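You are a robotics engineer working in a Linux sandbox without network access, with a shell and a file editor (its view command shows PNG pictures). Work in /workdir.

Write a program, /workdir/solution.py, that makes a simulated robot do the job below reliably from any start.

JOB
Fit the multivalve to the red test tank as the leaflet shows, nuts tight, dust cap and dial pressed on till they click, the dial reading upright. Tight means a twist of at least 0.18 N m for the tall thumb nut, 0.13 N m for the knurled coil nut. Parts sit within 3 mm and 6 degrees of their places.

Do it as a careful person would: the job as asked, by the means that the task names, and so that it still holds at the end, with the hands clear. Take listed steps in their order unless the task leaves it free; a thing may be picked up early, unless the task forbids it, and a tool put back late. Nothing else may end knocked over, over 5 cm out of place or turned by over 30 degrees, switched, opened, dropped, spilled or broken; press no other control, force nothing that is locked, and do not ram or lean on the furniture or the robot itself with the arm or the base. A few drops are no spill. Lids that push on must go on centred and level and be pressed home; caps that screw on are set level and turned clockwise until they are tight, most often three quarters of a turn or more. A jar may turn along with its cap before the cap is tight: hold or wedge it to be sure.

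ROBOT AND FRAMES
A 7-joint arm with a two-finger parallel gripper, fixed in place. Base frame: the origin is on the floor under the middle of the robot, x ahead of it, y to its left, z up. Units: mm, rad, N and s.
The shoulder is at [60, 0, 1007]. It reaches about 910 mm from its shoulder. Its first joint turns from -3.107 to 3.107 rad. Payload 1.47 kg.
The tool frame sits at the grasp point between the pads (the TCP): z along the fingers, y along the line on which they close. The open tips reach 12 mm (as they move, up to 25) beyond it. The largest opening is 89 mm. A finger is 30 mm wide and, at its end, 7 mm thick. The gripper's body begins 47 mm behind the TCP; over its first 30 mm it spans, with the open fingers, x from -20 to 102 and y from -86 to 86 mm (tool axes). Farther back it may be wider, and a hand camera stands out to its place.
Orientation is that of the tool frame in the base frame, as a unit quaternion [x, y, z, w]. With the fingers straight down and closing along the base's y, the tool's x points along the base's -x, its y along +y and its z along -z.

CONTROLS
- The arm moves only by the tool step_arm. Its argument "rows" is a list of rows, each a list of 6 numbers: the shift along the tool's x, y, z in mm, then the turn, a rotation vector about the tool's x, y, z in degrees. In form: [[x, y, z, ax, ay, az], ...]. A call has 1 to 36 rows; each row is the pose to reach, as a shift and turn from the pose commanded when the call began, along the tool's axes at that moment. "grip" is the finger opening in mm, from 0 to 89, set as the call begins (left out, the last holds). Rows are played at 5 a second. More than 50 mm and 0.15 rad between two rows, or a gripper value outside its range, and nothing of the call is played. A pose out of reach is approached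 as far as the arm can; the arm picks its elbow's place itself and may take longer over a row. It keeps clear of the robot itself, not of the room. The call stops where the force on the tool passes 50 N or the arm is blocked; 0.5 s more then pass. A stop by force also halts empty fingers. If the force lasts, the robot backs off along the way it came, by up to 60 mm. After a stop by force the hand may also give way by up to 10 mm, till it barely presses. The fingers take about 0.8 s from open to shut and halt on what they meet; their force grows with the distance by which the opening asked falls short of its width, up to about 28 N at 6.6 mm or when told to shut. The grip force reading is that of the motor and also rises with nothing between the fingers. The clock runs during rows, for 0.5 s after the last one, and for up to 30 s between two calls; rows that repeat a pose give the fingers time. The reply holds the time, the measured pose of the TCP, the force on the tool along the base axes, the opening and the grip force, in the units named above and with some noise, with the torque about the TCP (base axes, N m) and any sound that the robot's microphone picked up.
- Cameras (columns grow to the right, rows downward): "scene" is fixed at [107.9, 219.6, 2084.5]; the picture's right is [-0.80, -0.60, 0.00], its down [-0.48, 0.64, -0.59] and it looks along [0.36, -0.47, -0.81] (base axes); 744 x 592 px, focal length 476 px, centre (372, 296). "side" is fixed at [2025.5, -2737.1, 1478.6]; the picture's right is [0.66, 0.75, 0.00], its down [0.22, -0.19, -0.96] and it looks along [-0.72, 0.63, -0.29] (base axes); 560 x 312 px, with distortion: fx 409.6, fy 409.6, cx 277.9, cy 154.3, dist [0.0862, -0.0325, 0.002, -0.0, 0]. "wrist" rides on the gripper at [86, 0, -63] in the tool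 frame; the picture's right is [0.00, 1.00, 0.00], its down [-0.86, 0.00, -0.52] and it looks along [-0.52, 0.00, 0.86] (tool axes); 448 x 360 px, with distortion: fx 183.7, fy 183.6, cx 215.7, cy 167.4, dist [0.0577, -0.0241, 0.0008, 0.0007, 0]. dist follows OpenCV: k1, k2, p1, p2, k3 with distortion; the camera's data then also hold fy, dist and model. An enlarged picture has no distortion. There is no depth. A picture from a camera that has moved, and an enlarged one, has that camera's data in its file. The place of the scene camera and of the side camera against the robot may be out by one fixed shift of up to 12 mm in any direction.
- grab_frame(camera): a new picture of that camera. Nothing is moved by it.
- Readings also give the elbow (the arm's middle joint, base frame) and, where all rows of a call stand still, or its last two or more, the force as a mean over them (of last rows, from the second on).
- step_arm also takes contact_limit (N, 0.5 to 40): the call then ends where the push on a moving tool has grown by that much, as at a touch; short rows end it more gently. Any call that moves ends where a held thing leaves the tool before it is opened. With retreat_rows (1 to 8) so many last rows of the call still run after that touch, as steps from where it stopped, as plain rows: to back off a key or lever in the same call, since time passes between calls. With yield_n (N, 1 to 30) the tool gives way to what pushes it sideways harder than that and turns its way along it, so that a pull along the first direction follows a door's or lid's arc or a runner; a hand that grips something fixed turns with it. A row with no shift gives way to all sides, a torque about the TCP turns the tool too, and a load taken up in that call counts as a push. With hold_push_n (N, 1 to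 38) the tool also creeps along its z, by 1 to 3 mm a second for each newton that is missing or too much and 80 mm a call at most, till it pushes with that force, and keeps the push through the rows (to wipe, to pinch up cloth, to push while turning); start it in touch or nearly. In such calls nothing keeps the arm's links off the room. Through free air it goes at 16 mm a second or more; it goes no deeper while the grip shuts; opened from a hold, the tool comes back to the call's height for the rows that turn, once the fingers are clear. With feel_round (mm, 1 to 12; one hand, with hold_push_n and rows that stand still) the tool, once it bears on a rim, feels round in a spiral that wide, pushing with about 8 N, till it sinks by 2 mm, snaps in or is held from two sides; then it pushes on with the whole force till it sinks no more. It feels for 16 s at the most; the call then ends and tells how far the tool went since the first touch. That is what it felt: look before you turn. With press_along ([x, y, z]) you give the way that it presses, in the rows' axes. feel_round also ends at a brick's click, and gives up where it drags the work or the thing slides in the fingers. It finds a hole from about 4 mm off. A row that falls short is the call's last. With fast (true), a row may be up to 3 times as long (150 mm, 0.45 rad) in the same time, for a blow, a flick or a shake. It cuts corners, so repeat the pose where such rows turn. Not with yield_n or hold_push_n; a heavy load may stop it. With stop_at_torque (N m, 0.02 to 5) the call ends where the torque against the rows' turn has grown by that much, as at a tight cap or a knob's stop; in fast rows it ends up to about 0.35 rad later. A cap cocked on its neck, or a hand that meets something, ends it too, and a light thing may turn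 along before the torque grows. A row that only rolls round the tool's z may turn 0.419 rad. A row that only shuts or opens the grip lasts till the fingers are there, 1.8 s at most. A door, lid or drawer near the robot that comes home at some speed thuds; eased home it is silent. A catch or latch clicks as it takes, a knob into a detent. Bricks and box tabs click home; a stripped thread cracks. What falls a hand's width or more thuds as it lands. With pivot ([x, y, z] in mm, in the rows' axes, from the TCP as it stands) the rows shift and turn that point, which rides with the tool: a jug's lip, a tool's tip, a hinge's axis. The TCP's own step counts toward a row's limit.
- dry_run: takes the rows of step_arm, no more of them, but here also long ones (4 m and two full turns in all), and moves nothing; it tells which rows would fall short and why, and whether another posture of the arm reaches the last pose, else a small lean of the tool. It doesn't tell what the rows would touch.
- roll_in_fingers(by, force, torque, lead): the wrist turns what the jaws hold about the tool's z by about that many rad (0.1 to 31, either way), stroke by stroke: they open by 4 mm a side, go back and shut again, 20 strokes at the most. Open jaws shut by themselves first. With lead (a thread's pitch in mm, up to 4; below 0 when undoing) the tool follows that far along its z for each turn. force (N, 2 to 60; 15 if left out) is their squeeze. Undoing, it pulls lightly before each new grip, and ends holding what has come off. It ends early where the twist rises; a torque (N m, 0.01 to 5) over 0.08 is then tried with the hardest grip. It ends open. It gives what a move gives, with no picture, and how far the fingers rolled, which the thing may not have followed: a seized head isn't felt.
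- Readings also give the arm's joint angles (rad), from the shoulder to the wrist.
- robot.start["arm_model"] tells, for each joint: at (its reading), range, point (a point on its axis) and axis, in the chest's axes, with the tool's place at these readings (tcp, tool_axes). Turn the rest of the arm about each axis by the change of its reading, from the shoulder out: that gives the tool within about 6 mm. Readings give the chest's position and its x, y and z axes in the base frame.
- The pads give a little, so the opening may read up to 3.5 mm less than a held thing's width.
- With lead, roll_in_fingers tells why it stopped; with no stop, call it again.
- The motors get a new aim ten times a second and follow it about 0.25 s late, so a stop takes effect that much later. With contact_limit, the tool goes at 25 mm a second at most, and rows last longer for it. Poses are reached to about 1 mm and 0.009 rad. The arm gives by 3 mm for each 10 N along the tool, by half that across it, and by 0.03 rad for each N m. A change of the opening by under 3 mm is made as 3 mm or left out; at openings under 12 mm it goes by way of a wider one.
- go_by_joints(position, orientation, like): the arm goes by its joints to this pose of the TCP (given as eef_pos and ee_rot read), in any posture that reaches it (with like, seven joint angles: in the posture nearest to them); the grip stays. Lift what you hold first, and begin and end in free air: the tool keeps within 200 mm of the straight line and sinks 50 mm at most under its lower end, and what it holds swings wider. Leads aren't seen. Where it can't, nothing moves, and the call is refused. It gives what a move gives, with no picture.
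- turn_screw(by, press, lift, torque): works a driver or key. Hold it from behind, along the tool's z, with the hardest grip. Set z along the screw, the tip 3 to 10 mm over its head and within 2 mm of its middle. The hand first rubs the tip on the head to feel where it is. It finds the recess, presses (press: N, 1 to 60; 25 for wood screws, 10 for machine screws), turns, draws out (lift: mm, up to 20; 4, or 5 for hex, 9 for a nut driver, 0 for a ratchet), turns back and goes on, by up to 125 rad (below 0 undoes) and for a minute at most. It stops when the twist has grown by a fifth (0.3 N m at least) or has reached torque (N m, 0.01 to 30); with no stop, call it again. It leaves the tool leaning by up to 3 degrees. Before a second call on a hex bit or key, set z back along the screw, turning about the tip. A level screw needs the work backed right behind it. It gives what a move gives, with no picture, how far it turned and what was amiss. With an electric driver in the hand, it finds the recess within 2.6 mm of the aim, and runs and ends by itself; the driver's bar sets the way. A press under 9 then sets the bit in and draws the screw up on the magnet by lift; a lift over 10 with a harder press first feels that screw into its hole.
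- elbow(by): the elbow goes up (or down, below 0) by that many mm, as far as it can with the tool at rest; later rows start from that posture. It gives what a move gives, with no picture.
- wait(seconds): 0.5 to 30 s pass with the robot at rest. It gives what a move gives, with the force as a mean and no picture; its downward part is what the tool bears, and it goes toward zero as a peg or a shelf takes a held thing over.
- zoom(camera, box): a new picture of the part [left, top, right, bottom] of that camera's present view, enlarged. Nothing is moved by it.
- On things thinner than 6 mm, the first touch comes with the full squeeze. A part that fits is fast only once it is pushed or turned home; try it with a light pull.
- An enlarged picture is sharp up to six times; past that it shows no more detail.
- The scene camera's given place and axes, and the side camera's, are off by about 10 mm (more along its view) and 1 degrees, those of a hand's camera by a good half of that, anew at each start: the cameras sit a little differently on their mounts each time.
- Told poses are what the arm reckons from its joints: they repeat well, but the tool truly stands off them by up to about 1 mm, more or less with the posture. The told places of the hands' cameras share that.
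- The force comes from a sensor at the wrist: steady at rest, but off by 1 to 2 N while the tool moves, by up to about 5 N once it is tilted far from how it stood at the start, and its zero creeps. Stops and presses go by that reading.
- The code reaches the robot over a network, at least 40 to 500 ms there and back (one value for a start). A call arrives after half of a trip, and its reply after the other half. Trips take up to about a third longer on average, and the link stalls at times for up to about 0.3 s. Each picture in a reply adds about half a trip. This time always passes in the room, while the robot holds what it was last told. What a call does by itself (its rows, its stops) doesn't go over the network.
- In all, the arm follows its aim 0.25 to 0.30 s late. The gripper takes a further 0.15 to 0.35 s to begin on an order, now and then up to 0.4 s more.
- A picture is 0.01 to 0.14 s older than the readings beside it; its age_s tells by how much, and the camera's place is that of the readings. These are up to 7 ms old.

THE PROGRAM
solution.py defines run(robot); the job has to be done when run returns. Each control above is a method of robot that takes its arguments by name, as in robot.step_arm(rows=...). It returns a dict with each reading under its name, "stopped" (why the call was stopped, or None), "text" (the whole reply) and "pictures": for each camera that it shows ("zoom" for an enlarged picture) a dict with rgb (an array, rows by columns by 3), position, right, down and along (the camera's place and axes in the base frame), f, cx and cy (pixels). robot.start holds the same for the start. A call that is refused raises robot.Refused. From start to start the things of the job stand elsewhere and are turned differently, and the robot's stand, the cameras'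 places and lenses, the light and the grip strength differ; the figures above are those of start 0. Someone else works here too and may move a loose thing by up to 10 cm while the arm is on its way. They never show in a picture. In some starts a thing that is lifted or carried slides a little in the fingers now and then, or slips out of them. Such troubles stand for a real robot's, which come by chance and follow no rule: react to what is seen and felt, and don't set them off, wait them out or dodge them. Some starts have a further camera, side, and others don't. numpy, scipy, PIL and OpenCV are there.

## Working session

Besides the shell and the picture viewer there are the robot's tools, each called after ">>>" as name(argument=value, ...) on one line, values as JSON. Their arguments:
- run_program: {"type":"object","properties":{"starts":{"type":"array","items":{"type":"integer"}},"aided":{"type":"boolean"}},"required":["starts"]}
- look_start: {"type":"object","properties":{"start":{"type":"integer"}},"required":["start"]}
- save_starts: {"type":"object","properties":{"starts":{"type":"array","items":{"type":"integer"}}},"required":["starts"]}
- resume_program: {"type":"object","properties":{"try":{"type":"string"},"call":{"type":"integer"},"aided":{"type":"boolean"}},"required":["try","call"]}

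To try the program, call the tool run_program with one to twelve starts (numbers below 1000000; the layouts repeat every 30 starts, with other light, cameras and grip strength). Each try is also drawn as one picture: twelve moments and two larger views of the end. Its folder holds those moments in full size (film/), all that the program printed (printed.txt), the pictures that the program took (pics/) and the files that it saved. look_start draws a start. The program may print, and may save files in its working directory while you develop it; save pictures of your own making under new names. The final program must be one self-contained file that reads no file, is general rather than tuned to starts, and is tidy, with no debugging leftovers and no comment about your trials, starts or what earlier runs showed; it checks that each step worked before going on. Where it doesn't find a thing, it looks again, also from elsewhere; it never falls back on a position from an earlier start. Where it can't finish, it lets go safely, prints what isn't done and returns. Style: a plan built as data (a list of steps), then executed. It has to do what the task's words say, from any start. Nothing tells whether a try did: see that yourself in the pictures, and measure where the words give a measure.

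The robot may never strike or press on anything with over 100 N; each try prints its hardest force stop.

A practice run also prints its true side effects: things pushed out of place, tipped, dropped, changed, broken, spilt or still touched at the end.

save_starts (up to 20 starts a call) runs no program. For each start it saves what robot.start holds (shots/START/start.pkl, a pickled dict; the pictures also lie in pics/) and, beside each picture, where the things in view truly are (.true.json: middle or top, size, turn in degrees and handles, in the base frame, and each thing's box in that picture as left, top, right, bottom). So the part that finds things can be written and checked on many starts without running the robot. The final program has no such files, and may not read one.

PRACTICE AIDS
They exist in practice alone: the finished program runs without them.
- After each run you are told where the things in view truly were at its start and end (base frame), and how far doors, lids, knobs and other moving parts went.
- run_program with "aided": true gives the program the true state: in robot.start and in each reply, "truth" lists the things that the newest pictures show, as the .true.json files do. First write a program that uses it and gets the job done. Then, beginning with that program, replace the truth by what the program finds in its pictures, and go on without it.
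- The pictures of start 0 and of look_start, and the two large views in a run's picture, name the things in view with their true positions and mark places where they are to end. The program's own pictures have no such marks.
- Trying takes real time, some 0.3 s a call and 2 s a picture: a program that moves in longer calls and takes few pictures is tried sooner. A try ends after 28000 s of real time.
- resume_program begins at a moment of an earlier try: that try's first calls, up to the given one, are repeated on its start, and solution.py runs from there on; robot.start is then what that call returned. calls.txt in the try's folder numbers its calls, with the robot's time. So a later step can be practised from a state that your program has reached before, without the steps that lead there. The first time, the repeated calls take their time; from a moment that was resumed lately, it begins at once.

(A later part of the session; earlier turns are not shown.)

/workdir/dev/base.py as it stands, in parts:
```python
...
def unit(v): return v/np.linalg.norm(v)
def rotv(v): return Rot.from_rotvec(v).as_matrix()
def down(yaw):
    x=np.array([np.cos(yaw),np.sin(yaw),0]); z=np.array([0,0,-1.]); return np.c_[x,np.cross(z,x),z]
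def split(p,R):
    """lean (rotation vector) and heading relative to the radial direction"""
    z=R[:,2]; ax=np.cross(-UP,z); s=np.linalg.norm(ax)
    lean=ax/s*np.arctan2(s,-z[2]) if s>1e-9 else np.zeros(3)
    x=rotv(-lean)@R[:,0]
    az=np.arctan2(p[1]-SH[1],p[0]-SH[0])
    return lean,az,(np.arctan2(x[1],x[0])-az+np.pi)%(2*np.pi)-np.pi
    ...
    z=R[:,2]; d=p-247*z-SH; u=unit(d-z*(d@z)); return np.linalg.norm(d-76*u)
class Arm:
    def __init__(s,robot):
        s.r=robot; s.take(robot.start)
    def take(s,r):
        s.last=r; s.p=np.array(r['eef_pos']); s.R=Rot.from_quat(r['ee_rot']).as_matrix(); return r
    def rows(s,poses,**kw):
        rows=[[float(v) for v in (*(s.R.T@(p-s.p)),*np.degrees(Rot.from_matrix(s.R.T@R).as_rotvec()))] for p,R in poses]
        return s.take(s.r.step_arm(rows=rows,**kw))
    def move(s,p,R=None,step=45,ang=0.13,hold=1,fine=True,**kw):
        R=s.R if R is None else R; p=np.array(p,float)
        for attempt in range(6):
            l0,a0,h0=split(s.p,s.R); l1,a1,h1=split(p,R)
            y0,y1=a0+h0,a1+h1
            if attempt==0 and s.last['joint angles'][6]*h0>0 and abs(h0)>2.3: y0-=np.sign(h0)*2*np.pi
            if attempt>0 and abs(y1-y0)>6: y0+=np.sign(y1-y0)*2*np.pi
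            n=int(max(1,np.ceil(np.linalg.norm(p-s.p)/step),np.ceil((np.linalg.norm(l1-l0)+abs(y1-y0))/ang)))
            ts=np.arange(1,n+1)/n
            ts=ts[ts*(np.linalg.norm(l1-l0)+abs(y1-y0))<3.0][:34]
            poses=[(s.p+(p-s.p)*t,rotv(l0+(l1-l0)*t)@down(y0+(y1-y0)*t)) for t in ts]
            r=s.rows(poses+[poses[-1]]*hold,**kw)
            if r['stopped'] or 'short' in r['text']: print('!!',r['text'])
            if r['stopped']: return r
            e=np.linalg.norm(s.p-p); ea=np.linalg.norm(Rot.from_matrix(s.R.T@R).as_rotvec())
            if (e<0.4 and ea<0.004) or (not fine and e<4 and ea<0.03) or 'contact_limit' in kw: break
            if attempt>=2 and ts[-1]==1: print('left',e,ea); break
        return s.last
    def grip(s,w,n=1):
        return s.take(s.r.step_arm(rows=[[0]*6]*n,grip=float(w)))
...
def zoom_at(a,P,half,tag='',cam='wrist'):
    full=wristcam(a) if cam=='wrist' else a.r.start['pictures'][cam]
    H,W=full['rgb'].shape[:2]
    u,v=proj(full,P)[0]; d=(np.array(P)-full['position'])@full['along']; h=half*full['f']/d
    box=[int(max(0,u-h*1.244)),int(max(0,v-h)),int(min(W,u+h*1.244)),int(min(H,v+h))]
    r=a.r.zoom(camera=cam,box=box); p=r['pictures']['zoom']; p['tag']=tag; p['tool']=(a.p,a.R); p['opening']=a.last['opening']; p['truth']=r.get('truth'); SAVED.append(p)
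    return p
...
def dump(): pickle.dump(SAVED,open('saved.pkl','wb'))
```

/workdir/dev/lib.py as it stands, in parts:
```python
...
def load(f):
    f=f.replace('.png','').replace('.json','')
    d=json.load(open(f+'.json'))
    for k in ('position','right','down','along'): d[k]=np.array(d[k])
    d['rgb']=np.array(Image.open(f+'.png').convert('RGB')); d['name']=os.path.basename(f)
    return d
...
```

>>> run_program(starts=[15])

```text
start 15: the program ran to its end; ended at 110 s after 113 calls; force stops 0; side effects: none; picture: runs/008_start15/film.png
truly, at the start (base frame, mm): seal ring middle [713.0, -193.0, 753.0], turned -48.0 degrees; multivalve middle [873.0, -123.0, 799.0], turned -45.0 degrees; valve coil middle [611.0, 155.0, 754.0], turned -82.0 degrees; tall thumb nut middle [468.0, -12.0, 753.0], turned 169.0 degrees; tall thumb nut middle [542.0, -46.0, 753.0], turned 91.0 degrees; dust cap middle [520.0, 162.0, 748.0], turned -29.0 degrees; level dial middle [529.0, 70.0, 748.0], turned -63.0 degrees; knurled coil nut middle [434.0, 39.0, 747.0], turned -144.0 degrees
truly, at the end (base frame, mm): seal ring middle [713.0, -193.0, 753.0], turned -48.0 degrees; multivalve middle [873.0, -123.0, 799.0], turned -45.0 degrees; valve coil middle [611.0, 155.0, 754.0], turned -82.0 degrees; tall thumb nut middle [468.0, -12.0, 753.0], turned 169.0 degrees; tall thumb nut middle [542.0, -46.0, 753.0], turned 91.0 degrees; dust cap middle [520.0, 162.0, 748.0], turned -29.0 degrees; level dial middle [529.0, 70.0, 748.0], turned -63.0 degrees; knurled coil nut middle [434.0, 39.0, 747.0], turned -144.0 degrees; multivalve leaflet middle [852.0, 192.0, 873.0], turned -60.0 degrees
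0] 1 -> [0.  0.2 0. ] [0. 0. 0.] [1.0, 0.5, 0.1] 80.5
[0, 1, 0, 0, 0, 0] 1 -> [0.11 1.7  0.1 ] [0. 0. 0.] [0.6, 0.2, 0.3] 81.4
[0, -1, 0, 0, 0, 0] 1 -> [ 0.09 -1.7  -0.1 ] [0. 0. 0.] [0.3, 0.3, 0.0] 82.3
[0, 5, 0, 0, 0, 0] 1 -> [-0.38  5.4   0.5 ] [-0.   -0.11 -0.  ] [0.5, 0.4, -0.3] 83.3
[0, -5, 0, 0, 0, 0] 1 -> [ 0.28 -5.4  -1.1 ] [-0.11  0.11  0.  ] [0.7, 0.2, 0.4] 84.2
[0, 0, 0.3, 0, 0, 0] 1 -> [-0.  -0.   0.5] [ 0.11 -0.    0.  ] [0.6, 0.3, 0.5] 85.1
[0, 0, 0.3, 0, 0, 0] 1 -> [0.  0.2 1.2] [0. 0. 0.] [0.4, 0.3, 0.3] 86.0
[0, 0, 0.3, 0, 0, 0] 1 -> [0. 0. 0.] [0. 0. 0.] [0.3, 0.4, 0.2] 86.9
[0, 0, 0.3, 0, 0, 0] 1 -> [0. 0. 0.] [0. 0. 0.] [0.4, 0.4, 0.4] 87.8
[0, 0, -0.3, 0, 0, 0] 1 -> [0. 0. 0.] [0. 0. 0.] [0.2, 0.5, 0.2] 88.8
[0, 0, -0.3, 0, 0, 0] 1 -> [0. 0. 0.] [0. 0. 0.] [0.3, 0.5, 0.4] 89.7
[0, 0, -0.3, 0, 0, 0] 1 -> [0. 0. 0.] [0. 0. 0.] [0.4, 0.6, 0.4] 90.6
[0, 0, -0.3, 0, 0, 0] 1 -> [-0.2 -0.1 -1.3] [0. 0. 0.] [0.6, 0.2, 0.3] 91.5
[0, 0, 1, 0, 0, 0] 1 -> [0.1 0.2 1. ] [0. 0. 0.] [0.5, 0.2, 0.1] 92.4
[0, 0, -1, 0, 0, 0] 1 -> [ 0.2 -0.4 -1. ] [0. 0. 0.] [0.3, 0.5, -0.6] 93.3
[0, 0, 5, 0, 0, 0] 1 -> [0.  0.  5.6] [0. 0. 0.] [0.4, -0.3, 0.0] 94.2
[0, 0, -5, 0, 0, 0] 1 -> [-0.2 -0.2 -6. ] [0. 0. 0.] [0.4, 0.2, 0.2] 95.1
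[0, 0, 0, 0.2, 0, 0] 1 -> [0.  0.1 0.4] [0. 0. 0.] [0.5, 0.1, 0.3] 96.1
[0, 0, 0, 0.2, 0, 0] 1 -> [ 0.1  1.  -0.1] [ 0.57 -0.    0.  ] [0.7, 0.0, 0.0] 97.0
[0, 0, 0, 0.2, 0, 0] 1 -> [-0.2 -0.5  0.3] [0. 0. 0.] [0.6, 0.3, 0.0] 97.9
[0, 0, 0, -0.2, 0, 0] 1 -> [-0.  -0.1  0. ] [0. 0. 0.] [0.7, 0.3, -0.1] 98.8
[0, 0, 0, -0.2, 0, 0] 1 -> [ 0.1  0.1 -0. ] [0. 0. 0.] [0.7, 0.3, 0.1] 99.7
[0, 0, 0, -0.2, 0, 0] 1 -> [ 0.5 -0.1  0.5] [-0.57 -0.11 -0.11] [0.6, 0.5, 0.2] 100.6
[0, 0, 0, 2, 0, 0] 1 -> [ 0.1  0.1 -1. ] [ 2.06 -0.23 -0.  ] [0.7, 0.3, 0.3] 101.5
[0, 0, 0, -2, 0, 0] 1 -> [-0.1   0.02  0.5 ] [-1.95  0.46 -0.  ] [0.3, -0.1, 0.3] 102.5
[0, 0, 0, 0, 0.2, 0] 1 -> [-0.2 -0.1  0.3] [ 0.11 -0.    0.  ] [0.6, 0.0, 0.2] 103.4
[0, 0, 0, 0, 0.2, 0] 1 -> [0. 0. 0.] [0. 0. 0.] [0.4, -0.2, 0.2] 104.3
[0, 0, 0, 0, 0.2, 0] 1 -> [0. 0. 0.] [0. 0. 0.] [0.4, -0.1, 0.2] 105.2
[0, 0, 0, 0, -0.2, 0] 1 -> [0. 0. 0.] [0. 0. 0.] [0.5, -0.1, 0.3] 106.2
[0, 0, 0, 0, -0.2, 0] 1 -> [0. 0. 0.] [0. 0. 0.] [0.4, 0.1, 0.3] 107.1
[0, 0, 0, 0, -0.2, 0] 1 -> [0. 0. 0.] [0. 0. 0.] [0.4, 0.0, 0.3] 108.0
[0, 0, 0, 0, 2, 0] 1 -> [-0.2 -0.1 -0.8] [-0.11  1.72 -0.  ] [0.4, -0.4, 0.1] 108.9
[0, 0, 0, 0, -2, 0] 1 -> [-0.09 -0.3  -0.2 ] [ 0.11 -1.6   0.  ] [0.6, 0.1, -0.1] 109.9
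```

```bash
cd /workdir; d=$(ls -d runs/* | tail -1); cat $d/printed.txt | grep -v chest
```

```text
[559.6 -19.7 959.6] [-0.347, 0.115, 0.321, 1.93, -0.042, 1.105, -0.007]
[0, 0, 0, 0, 0, 0] 1 -> [-0.1  0.2 -0.1] [ 0.   -0.    0.11] [0.1, 0.0, -0.2] 7.7
[0, 0, 0, 0, 0, 0] 1 -> [0. 0. 0.] [0. 0. 0.] [0.2, 0.0, -0.2] 8.6
[0, 0, 0, 0, 0, 0] 1 -> [0. 0. 0.] [0. 0. 0.] [0.1, 0.2, -0.3] 9.5
[0.3, 0, 0, 0, 0, 0] 1 -> [0. 0. 0.] [0. 0. 0.] [0.2, 0.1, -0.2] 10.4
[0.3, 0, 0, 0, 0, 0] 1 -> [1.5  0.09 0.09] [0. 0. 0.] [0.1, 0.0, -0.1] 11.4
[0.3, 0, 0, 0, 0, 0] 1 -> [-0.1  0.1 -0.1] [0. 0. 0.] [0.1, -0.1, -0.1] 12.3
[0.3, 0, 0, 0, 0, 0] 1 -> [0. 0. 0.] [0. 0. 0.] [0.1, 0.1, -0.2] 13.2
[-0.3, 0, 0, 0, 0, 0] 1 -> [0. 0. 0.] [0. 0. 0.] [0.1, 0.0, -0.1] 14.1
[-0.3, 0, 0, 0, 0, 0] 1 -> [0. 0. 0.] [0. 0. 0.] [0.1, 0.1, 0.0] 15.0
[-0.3, 0, 0, 0, 0, 0] 1 -> [0. 0. 0.] [0. 0. 0.] [0.0, 0.3, 0.0] 16.0
[-0.3, 0, 0, 0, 0, 0] 1 -> [-1.5   0.01  0.11] [0. 0. 0.] [0.4, 0.4, 0.1] 16.9
[1, 0, 0, 0, 0, 0] 1 -> [ 1.5  -0.11  0.19] [0. 0. 0.] [0.2, 0.1, 0.2] 17.8
[-1, 0, 0, 0, 0, 0] 1 -> [-1.3   0.01 -0.29] [ 0.    0.11 -0.  ] [-0.1, 0.0, 0.2] 18.7
[5, 0, 0, 0, 0, 0] 1 -> [ 5.2  -0.72  0.29] [-0.   -0.11  0.  ] [0.4, -0.2, -0.1] 19.7
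[-5, 0, 0, 0, 0, 0] 1 -> [-5.4   1.02 -0.18] [ 0.    0.11 -0.  ] [0.1, 0.1, 0.3] 20.6
[0, 0.3, 0, 0, 0, 0] 1 -> [ 0.1 -0.2  0.1] [-0.   -0.11  0.  ] [0.2, 0.2, 0.2] 21.5
[0, 0.3, 0, 0, 0, 0] 1 -> [0. 0. 0.] [0. 0. 0.] [0.2, 0.1, 0.2] 22.4
[0, 0.3, 0, 0, 0, 0] 1 -> [0.81 1.1  0.2 ] [0. 0. 0.] [0.1, 0.3, 0.3] 23.3
[0, 0.3, 0, 0, 0, 0] 1 -> [-0.  -0.1  0. ] [0. 0. 0.] [0.1, 0.3, 0.4] 24.3
[0, -0.3, 0, 0, 0, 0] 1 -> [0. 0. 0.] [0. 0. 0.] [0.1, 0.3, 0.3] 25.2
[0, -0.3, 0, 0, 0, 0] 1 -> [-0.  -0.1  0. ] [0. 0. 0.] [0.1, 0.3, 0.3] 26.1
[0, -0.3, 0, 0, 0, 0] 1 -> [-0.7 -1.  -0.1] [0. 0. 0.] [0.4, 0.1, 0.1] 27.0
[0, -0.3, 0, 0, 0, 0] 1 -> [0. 0. 0.] [0. 0. 0.] [0.4, 0.2, 0.2] 28.0
[0, 1, 0, 0, 0, 0] 1 -> [ 0.8  1.  -0.2] [0. 0. 0.] [0.5, 0.0, 0.1] 28.9
[0, -1, 0, 0, 0, 0] 1 -> [-0.61 -0.9  -0.8 ] [ 0.    0.11 -0.  ] [0.6, 0.0, 0.1] 29.8
[0, 5, 0, 0, 0, 0] 1 -> [-0.08  4.7   0.9 ] [-0.   -0.11  0.  ] [0.4, 0.4, -0.2] 30.7
[0, -5, 0, 0, 0, 0] 1 -> [ 0.28 -4.8  -0.2 ] [0. 0. 0.] [0.3, 0.0, 0.3] 31.6
[0, 0, 0.3, 0, 0, 0] 1 -> [-0.  -0.3  0. ] [0. 0. 0.] [0.2, -0.1, 0.2] 32.5
[0, 0, 0.3, 0, 0, 0] 1 -> [0. 0. 0.] [0. 0. 0.] [0.3, 0.0, 0.3] 33.5
[0, 0, 0.3, 0, 0, 0] 1 -> [0. 0. 0.] [0. 0. 0.] [0.3, -0.1, 0.3] 34.4
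[0, 0, 0.3, 0, 0, 0] 1 -> [-0.09  0.1   1.3 ] [0. 0. 0.] [0.3, 0.1, 0.3] 35.3
[0, 0, -0.3, 0, 0, 0] 1 -> [-0.   0.  -0.2] [0. 0. 0.] [0.3, 0.1, 0.4] 36.2
[0, 0, -0.3, 0, 0, 0] 1 -> [-0.   0.  -1.2] [0. 0. 0.] [0.5, 0.2, 0.0] 37.1
[0, 0, -0.3, 0, 0, 0] 1 -> [ 0.  -0.   0.1] [0. 0. 0.] [0.5, 0.2, -0.1] 38.1
[0, 0, -0.3, 0, 0, 0] 1 -> [0. 0. 0.] [0. 0. 0.] [0.6, 0.1, -0.1] 39.0
[0, 0, 1, 0, 0, 0] 1 -> [-0.1  0.1  1. ] [0. 0. 0.] [-0.1, 0.2, -0.1] 39.9
[0, 0, -1, 0, 0, 0] 1 -> [ 0.09 -0.2  -1.1 ] [0. 0. 0.] [0.2, 0.2, -0.3] 40.8
[0, 0, 5, 0, 0, 0] 1 -> [ 0.32 -0.2   4.7 ] [0. 0. 0.] [0.5, 0.6, 0.1] 41.7
[0, 0, -5, 0, 0, 0] 1 -> [-0.52  0.2  -5.1 ] [ 0.    0.11 -0.  ] [0.2, 0.1, -0.3] 42.7
[0, 0, 0, 0.2, 0, 0] 1 -> [0.  0.2 0.3] [ 0.34  0.34 -0.  ] [0.2, 0.0, -0.1] 43.6
[0, 0, 0, 0.2, 0, 0] 1 -> [ 0.   0.1 -0. ] [0. 0. 0.] [0.2, 0.0, 0.0] 44.5
[0, 0, 0, 0.2, 0, 0] 1 -> [0. 0. 0.] [0. 0. 0.] [0.1, 0.0, -0.1] 45.4
[0, 0, 0, -0.2, 0, 0] 1 -> [-0.  -0.1  0. ] [0. 0. 0.] [0.2, 0.2, -0.2] 46.4
[0, 0, 0, -0.2, 0, 0] 1 -> [0. 0. 0.] [0. 0. 0.] [0.2, 0.1, -0.2] 47.3
[0, 0, 0, -0.2, 0, 0] 1 -> [ 0.   0.1 -0. ] [0. 0. 0.] [0.0, 0.1, -0.3] 48.2
[0, 0, 0, 2, 0, 0] 1 -> [-0.  -0.1 -0.1] [1.6  0.11 0.  ] [0.7, 0.5, -0.3] 49.1
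[0, 0, 0, -2, 0, 0] 1 -> [ 0.4  -0.09  0.21] [-2.06 -0.11 -0.  ] [0.3, 0.1, 0.1] 50.0
[0, 0, 0, 0, 0.2, 0] 1 -> [-0.4  0.2 -0.1] [0. 0. 0.] [0.2, -0.1, 0.2] 50.9
[0, 0, 0, 0, 0.2, 0] 1 -> [ 0.1 -0.   0. ] [0. 0. 0.] [0.4, 0.0, 0.2] 51.8
[0, 0, 0, 0, 0.2, 0] 1 -> [-0.1  0.2  0. ] [0.46 0.34 0.  ] [0.2, 0.0, 0.1] 52.7
[0, 0, 0, 0, -0.2, 0] 1 -> [-0.  -0.2  0. ] [0. 0. 0.] [0.3, 0.1, -0.1] 53.7
[0, 0, 0, 0, -0.2, 0] 1 -> [ 0.1 -0.2  0.1] [-0.46 -0.34 -0.  ] [0.4, 0.0, -0.1] 54.6
[0, 0, 0, 0, -0.2, 0] 1 -> [ 0.   0.2 -0.1] [0. 0. 0.] [0.6, 0.0, -0.1] 55.5
[0, 0, 0, 0, 2, 0] 1 -> [-0.2  0.1  0.2] [-0.11  1.72  0.  ] [0.4, 0.3, 0.1] 56.4
[0, 0, 0, 0, -2, 0] 1 -> [ 0.21 -0.3  -0.29] [ 0.11 -1.72 -0.12] [0.1, -0.2, -0.5] 57.4
[739.9 -20.3 880.1] [-0.185, 0.869, 0.284, 1.033, -0.227, 1.267, 0.073]
[0, 0, 0, 0, 0, 0] 1 -> [0.1 0.1 0.5] [0. 0. 0.] [0.1, 0.2, 0.0] 60.3
[0, 0, 0, 0, 0, 0] 1 -> [0. 0. 0.] [0. 0. 0.] [0.0, 0.2, 0.0] 61.3
[0, 0, 0, 0, 0, 0] 1 -> [0. 0. 0.] [0. 0. 0.] [0.1, 0.2, 0.0] 62.2
[0.3, 0, 0, 0, 0, 0] 1 -> [0. 0. 0.] [0. 0. 0.] [0.0, 0.3, 0.2] 63.1
[0.3, 0, 0, 0, 0, 0] 1 -> [0. 0. 0.] [0. 0. 0.] [0.1, 0.2, 0.2] 64.0
[0.3, 0, 0, 0, 0, 0] 1 -> [0. 0. 0.] [0. 0. 0.] [0.1, 0.3, 0.2] 65.0
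[0.3, 0, 0, 0, 0, 0] 1 -> [ 1.8  -0.11  0.2 ] [-0.   -0.11 -0.  ] [0.0, 0.1, -0.1] 65.9
[-0.3, 0, 0, 0, 0, 0] 1 -> [-0.   0.1 -0.3] [0.   0.11 0.  ] [0.0, 0.0, -0.2] 66.8
[-0.3, 0, 0, 0, 0, 0] 1 -> [-1.6   0.21 -0.4 ] [0. 0. 0.] [0.4, 0.1, -0.1] 67.7
[-0.3, 0, 0, 0, 0, 0] 1 -> [-0.1 -0.1  0.4] [0. 0. 0.] [0.5, 0.2, -0.1] 68.6
[-0.3, 0, 0, 0, 0, 0] 1 -> [ 0.   0.  -0.1] [0. 0. 0.] [0.4, 0.2, 0.0] 69.5
[1, 0, 0, 0, 0, 0] 1 -> [0. 0. 0.] [0. 0. 0.] [0.6, 0.2, -0.1] 70.4
[-1, 0, 0, 0, 0, 0] 1 -> [0. 0. 0.] [0. 0. 0.] [0.5, 0.4, -0.1] 71.4
[5, 0, 0, 0, 0, 0] 1 -> [4.9  0.18 0.1 ] [0. 0. 0.] [0.8, 0.3, -0.4] 72.3
[-5, 0, 0, 0, 0, 0] 1 -> [-5.2  -0.38  0.3 ] [0. 0. 0.] [0.1, -0.1, 0.1] 73.2
[0, 0.3, 0, 0, 0, 0] 1 -> [0.  0.1 0. ] [0. 0. 0.] [0.0, 0.0, 0.2] 74.1
[0, 0.3, 0, 0, 0, 0] 1 -> [-0.  -0.1  0. ] [0. 0. 0.] [0.0, 0.1, 0.0] 75.1
[0, 0.3, 0, 0, 0, 0] 1 -> [0.5 0.7 0.2] [-0.   -0.11 -0.  ] [0.7, 0.2, 0.3] 76.0
[0, 0.3, 0, 0, 0, 0] 1 -> [-0.6  0.8 -0.7] [0.   0.11 0.  ] [0.7, 0.4, 0.3] 76.9
[0, -0.3, 0, 0, 0, 0] 1 -> [-0.  -0.2  0.2] [0. 0. 0.] [0.6, 0.6, 0.3] 77.8
[0, -0.3, 0, 0, 0, 0] 1 -> [0. 0. 0.] [0. 0. 0.] [0.6, 0.6, 0.3] 78.7
[0, -0.3, 0, 0, 0, 0] 1 -> [ 0.19 -1.7   0.  ] [0. 0. 0.] [1.2, 0.4, 0.0] 79.6
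[0, -0.3, 0, 0, 0, 0] 1 -> [0.  0.2 0. ] [0. 0. 0.] [1.0, 0.5, 0.1] 80.5
[0, 1, 0, 0, 0, 0] 1 -> [0.11 1.7  0.1 ] [0. 0. 0.] [0.6, 0.2, 0.3] 81.4
[0, -1, 0, 0, 0, 0] 1 -> [ 0.09 -1.7  -0.1 ] [0. 0. 0.] [0.3, 0.3, 0.0] 82.3
[0, 5, 0, 0, 0, 0] 1 -> [-0.38  5.4   0.5 ] [-0.   -0.11 -0.  ] [0.5, 0.4, -0.3] 83.3
[0, -5, 0, 0, 0, 0] 1 -> [ 0.28 -5.4  -1.1 ] [-0.11  0.11  0.  ] [0.7, 0.2, 0.4] 84.2
[0, 0, 0.3, 0, 0, 0] 1 -> [-0.  -0.   0.5] [ 0.11 -0.    0.  ] [0.6, 0.3, 0.5] 85.1
[0, 0, 0.3, 0, 0, 0] 1 -> [0.  0.2 1.2] [0. 0. 0.] [0.4, 0.3, 0.3] 86.0
[0, 0, 0.3, 0, 0, 0] 1 -> [0. 0. 0.] [0. 0. 0.] [0.3, 0.4, 0.2] 86.9
[0, 0, 0.3, 0, 0, 0] 1 -> [0. 0. 0.] [0. 0. 0.] [0.4, 0.4, 0.4] 87.8
[0, 0, -0.3, 0, 0, 0] 1 -> [0. 0. 0.] [0. 0. 0.] [0.2, 0.5, 0.2] 88.8
[0, 0, -0.3, 0, 0, 0] 1 -> [0. 0. 0.] [0. 0. 0.] [0.3, 0.5, 0.4] 89.7
[0, 0, -0.3, 0, 0, 0] 1 -> [0. 0. 0.] [0. 0. 0.] [0.4, 0.6, 0.4] 90.6
[0, 0, -0.3, 0, 0, 0] 1 -> [-0.2 -0.1 -1.3] [0. 0. 0.] [0.6, 0.2, 0.3] 91.5
[0, 0, 1, 0, 0, 0] 1 -> [0.1 0.2 1. ] [0. 0. 0.] [0.5, 0.2, 0.1] 92.4
[0, 0, -1, 0, 0, 0] 1 -> [ 0.2 -0.4 -1. ] [0. 0. 0.] [0.3, 0.5, -0.6] 93.3
[0, 0, 5, 0, 0, 0] 1 -> [0.  0.  5.6] [0. 0. 0.] [0.4, -0.3, 0.0] 94.2
[0, 0, -5, 0, 0, 0] 1 -> [-0.2 -0.2 -6. ] [0. 0. 0.] [0.4, 0.2, 0.2] 95.1
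[0, 0, 0, 0.2, 0, 0] 1 -> [0.  0.1 0.4] [0. 0. 0.] [0.5, 0.1, 0.3] 96.1
[0, 0, 0, 0.2, 0, 0] 1 -> [ 0.1  1.  -0.1] [ 0.57 -0.    0.  ] [0.7, 0.0, 0.0] 97.0
[0, 0, 0, 0.2, 0, 0] 1 -> [-0.2 -0.5  0.3] [0. 0. 0.] [0.6, 0.3, 0.0] 97.9
[0, 0, 0, -0.2, 0, 0] 1 -> [-0.  -0.1  0. ] [0. 0. 0.] [0.7, 0.3, -0.1] 98.8
[0, 0, 0, -0.2, 0, 0] 1 -> [ 0.1  0.1 -0. ] [0. 0. 0.] [0.7, 0.3, 0.1] 99.7
[0, 0, 0, -0.2, 0, 0] 1 -> [ 0.5 -0.1  0.5] [-0.57 -0.11 -0.11] [0.6, 0.5, 0.2] 100.6
[0, 0, 0, 2, 0, 0] 1 -> [ 0.1  0.1 -1. ] [ 2.06 -0.23 -0.  ] [0.7, 0.3, 0.3] 101.5
[0, 0, 0, -2, 0, 0] 1 -> [-0.1   0.02  0.5 ] [-1.95  0.46 -0.  ] [0.3, -0.1, 0.3] 102.5
[0, 0, 0, 0, 0.2, 0] 1 -> [-0.2 -0.1  0.3] [ 0.11 -0.    0.  ] [0.6, 0.0, 0.2] 103.4
[0, 0, 0, 0, 0.2, 0] 1 -> [0. 0. 0.] [0. 0. 0.] [0.4, -0.2, 0.2] 104.3
[0, 0, 0, 0, 0.2, 0] 1 -> [0. 0. 0.] [0. 0. 0.] [0.4, -0.1, 0.2] 105.2
[0, 0, 0, 0, -0.2, 0] 1 -> [0. 0. 0.] [0. 0. 0.] [0.5, -0.1, 0.3] 106.2
[0, 0, 0, 0, -0.2, 0] 1 -> [0. 0. 0.] [0. 0. 0.] [0.4, 0.1, 0.3] 107.1
[0, 0, 0, 0, -0.2, 0] 1 -> [0. 0. 0.] [0. 0. 0.] [0.4, 0.0, 0.3] 108.0
[0, 0, 0, 0, 2, 0] 1 -> [-0.2 -0.1 -0.8] [-0.11  1.72 -0.  ] [0.4, -0.4, 0.1] 108.9
[0, 0, 0, 0, -2, 0] 1 -> [-0.09 -0.3  -0.2 ] [ 0.11 -1.6   0.  ] [0.6, 0.1, -0.1] 109.9
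```

```bash
cd /workdir; python3 - <<'EOF'
s=open('dev/base.py').read()
a=s.index('class Arm:'); b=s.index('CAM=np')
s=s[:a]+'''def tip(w): return 25-55+np.sqrt(55**2-((w-18)/2)**2)
class Arm:
    def __init__(s,robot):
        s.r=robot; s.take(robot.start); s.sync()
    def take(s,r):
        s.last=r; s.p=np.array(r['eef_pos']); s.R=Rot.from_quat(r['ee_rot']).as_matrix(); return r
    def sync(s): s.cp,s.cR=s.p,s.R
    def rows(s,poses,**kw):
        rows=[[float(v) for v in (*(s.cR.T@(p-s.cp)),*np.degrees(Rot.from_matrix(s.cR.T@R).as_rotvec()))] for p,R in poses]
        r=s.take(s.r.step_arm(rows=rows,**kw)); s.cp,s.cR=poses[-1]
        extra=[l for l in r['text'].split('\\n') if l.split(':')[0] not in KNOWN]
        if extra: print('   !!',extra)
        if r['stopped'] or 'measured one' in r['text'] or np.linalg.norm(s.cp-s.p)>6: s.sync()
        elif np.linalg.norm(r['contact_force'])<4:
            s.cp=s.cp+0.2*(s.p-s.cp); s.cR=s.cR@rotv(0.2*Rot.from_matrix(s.cR.T@s.R).as_rotvec())
        return r
    def move(s,p,R=None,step=45,ang=0.13,hold=1,**kw):
        R=s.cR if R is None else R; p=np.array(p,float)
        for attempt in range(4):
            l0,a0,h0=split(s.cp,s.cR); l1,a1,h1=split(p,R)
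            y0,y1=a0+h0,a1+h1
            if attempt==0 and s.last['joint angles'][6]*h0>0 and abs(h0)>2.3: y0-=np.sign(h0)*2*np.pi
            if abs(y1-y0)>6: y0+=np.sign(y1-y0)*2*np.pi
            n=int(max(1,np.ceil(np.linalg.norm(p-s.cp)/step),np.ceil((np.linalg.norm(l1-l0)+abs(y1-y0))/ang)))
            ts=np.arange(1,n+1)/n
            ts=ts[ts*(np.linalg.norm(l1-l0)+abs(y1-y0))<3.0][:34]
            poses=[(s.cp+(p-s.cp)*t,rotv(l0+(l1-l0)*t)@down(y0+(y1-y0)*t)) for t in ts]
            r=s.rows(poses+[poses[-1]]*hold,**kw)
            if r['stopped']: return r
            if ts[-1]==1: break
        return s.last
    def grip(s,w,n=1):
        return s.rows([(s.cp,s.cR)]*n,grip=float(w))
    def say(s,t=''):
        r=s.last; print(t,'t',r['time'],'p',r['eef_pos'],'F',r['contact_force'],'T',r['ft_torque'],'w',r['opening'],r['finger_force'])
KNOWN=['time','eef_pos','ee_rot','contact_force','ft_torque','opening','finger_force','joint angles','elbow',"joints allow a turn about the tool's z of",'chest position','chest axes']
'''+s[b:]
open('dev/base.py','w').write(s)
EOF
cat dev/base.py > solution.py; cat >> solution.py <<'EOF'
def run(robot):
    a=Arm(robot)
    T={}
    for o in robot.start['truth']: T.setdefault(o['name'],[]).append(o)
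    print({k:len(v) for k,v in T.items()})
    sc=robot.start['pictures']['scene']
    P=sc['position']+sc['along']*430; print(P)
    d=unit(P-sc['position']); az=np.arctan2(d[1],d[0]); el=np.arcsin(-d[2])
    side=np.array([-np.sin(az),np.cos(az),0])
    for n,yaw,w,zt in [('dust cap',0,22,746),('valve coil',np.radians(-82+90),28,750),('level dial',0,37,746),('knurled coil nut',0,23,746),('tall thumb nut',np.radians(169+90+90),26,745)]:
        c=np.array(T[n][0]['centre']); R=down(yaw)
        if n=='tall thumb nut':
            R=down(np.radians(T[n][0]['yaw']-90))
        p=np.array([c[0],c[1],zt+tip(w)])
        a.move([a.p[0],a.p[1],max(a.p[2],930)])
        a.move([c[0],c[1],930],R,grip=w+20.); a.move(p+[0,0,55]); zoom_at(a,c,25,n+' table'); a.move(p,step=15); a.say('at')
        a.grip(0,2); a.say(n)
        a.move([c[0],c[1],930],step=25)
        off=R.T@(c-p)
        zoom_at(a,a.p+a.R@off,25,n+' hand')
        for lean in (el,el+0.8):
            R2=rotv(side*lean)@down(az)
            a.move(P-R2@off,R2); zoom_at(a,P,27,n,cam='scene')
        a.move([c[0],c[1],930],R); a.move(p+[0,0,0.5],step=20); a.grip(w+20,2); a.move([c[0],c[1],930])
    dump()
EOF
```

```text
(no output)
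```

>>> run_program(starts=[15], aided=true)

```text
start 15: the program ran to its end; ended at 149 s after 82 calls; force stops 0; side effects: mv coil on the floor; picture: runs/009_start15/film.png
truly, at the start (base frame, mm): seal ring middle [713.0, -193.0, 753.0], turned -48.0 degrees; multivalve middle [873.0, -123.0, 799.0], turned -45.0 degrees; valve coil middle [611.0, 155.0, 754.0], turned -82.0 degrees; tall thumb nut middle [468.0, -12.0, 753.0], turned 169.0 degrees; tall thumb nut middle [542.0, -46.0, 753.0], turned 91.0 degrees; dust cap middle [520.0, 162.0, 748.0], turned -29.0 degrees; level dial middle [529.0, 70.0, 748.0], turned -63.0 degrees; knurled coil nut middle [434.0, 39.0, 747.0], turned -144.0 degrees
truly, at the end (base frame, mm): seal ring middle [713.0, -193.0, 753.0], turned -48.0 degrees; multivalve middle [873.0, -123.0, 799.0], turned -45.0 degrees; tall thumb nut middle [515.0, -19.0, 757.0], turned 28.0 degrees; tall thumb nut middle [542.0, -46.0, 753.0], turned 91.0 degrees; dust cap middle [520.0, 162.0, 748.0], turned -29.0 degrees; level dial middle [528.0, 69.0, 748.0], turned -58.0 degrees; knurled coil nut middle [433.0, 39.0, 747.0], turned -140.0 degrees; multivalve leaflet middle [852.0, 192.0, 873.0], turned -60.0 degrees
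{'seal ring': 1, 'multivalve': 1, 'valve coil': 1, 'tall thumb nut': 2, 'dust cap': 1, 'level dial': 1, 'knurled coil nut': 1}
[ 299.283  294.077 1122.071]
   !! ['mean force: [0.0, 0.0, 0.0]']
at t 11.4 p [520.3, 161.7, 771.1] F [0.0, 0.0, 0.0] T [-0.01, 0.0, 0.0] w 42.0 0.0
   !! ['mean force: [0.17, 0.0, -0.04]']
dust cap t 13.1 p [520.2, 161.7, 771.3] F [0.1, 0.0, 0.1] T [-0.01, 0.02, 0.0] w 21.6 27.7
   !! ['mean force: [0.35, 0.23, 0.26]']
at t 37.7 p [611.5, 154.5, 775.2] F [-0.1, -0.3, 0.6] T [0.05, -0.01, 0.0] w 47.6 0.0
   !! ['mean force: [-0.14, -0.21, 0.4]']
valve coil t 39.5 p [611.5, 154.6, 775.3] F [-0.2, -0.2, 0.4] T [0.05, -0.02, 0.0] w 28.0 28.0
   !! ['heard: thud', 'stopped in row 8: the held thing left the tool; the commanded pose is now the measured one']
   !! ['heard: thud, thud']
   !! ['mean force: [0.34, 0.21, -0.29]']
at t 66.6 p [529.6, 69.9, 770.3] F [0.3, -0.1, 0.0] T [0.01, 0.05, 0.0] w 57.3 0.0
   !! ['mean force: [0.31, -0.04, 0.05]']
level dial t 68.9 p [529.4, 70.0, 770.2] F [0.2, 0.0, 0.1] T [0.0, 0.04, 0.01] w 36.8 28.0
   !! ['mean force: [0.54, 0.03, -0.04]']
at t 94.4 p [434.3, 39.2, 770.5] F [0.3, 0.0, 0.2] T [0.0, 0.05, 0.0] w 43.3 0.0
   !! ['mean force: [0.35, 0.12, 0.13]']
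knurled coil nut t 96.1 p [434.2, 39.2, 770.6] F [0.3, 0.0, 0.1] T [-0.01, 0.05, 0.0] w 22.8 28.2
   !! ['mean force: [0.53, 0.14, -0.42]']
at t 122.7 p [467.6, -12.3, 769.6] F [1.0, 0.4, -0.1] T [-0.06, 0.14, 0.0] w 45.6 0.1
   !! ['mean force: [1.02, 0.37, 0.02]']
tall thumb nut t 125.1 p [467.7, -12.2, 769.9] F [1.1, 0.4, 0.0] T [-0.06, 0.15, 0.0] w 34.9 27.6
   !! ['heard: thud', 'stopped in row 8: the held thing left the tool; the commanded pose is now the measured one']
   !! ['mean force: [0.55, 0.33, -0.01]']
```

```bash
cd /workdir; d=$(ls -d runs/* | tail -1); python3 - <<EOF
import pickle,numpy as np
from PIL import Image
S=pickle.load(open('$d/saved.pkl','rb'))
W=Image.new('RGB',(448*4,360*5))
for k,p in enumerate(S): W.paste(Image.fromarray(p['rgb']).resize((448,358)),((k%4)*448,(k//4)*360))
W.save('pics/a.png')
EOF
```

```text
(no output)
```

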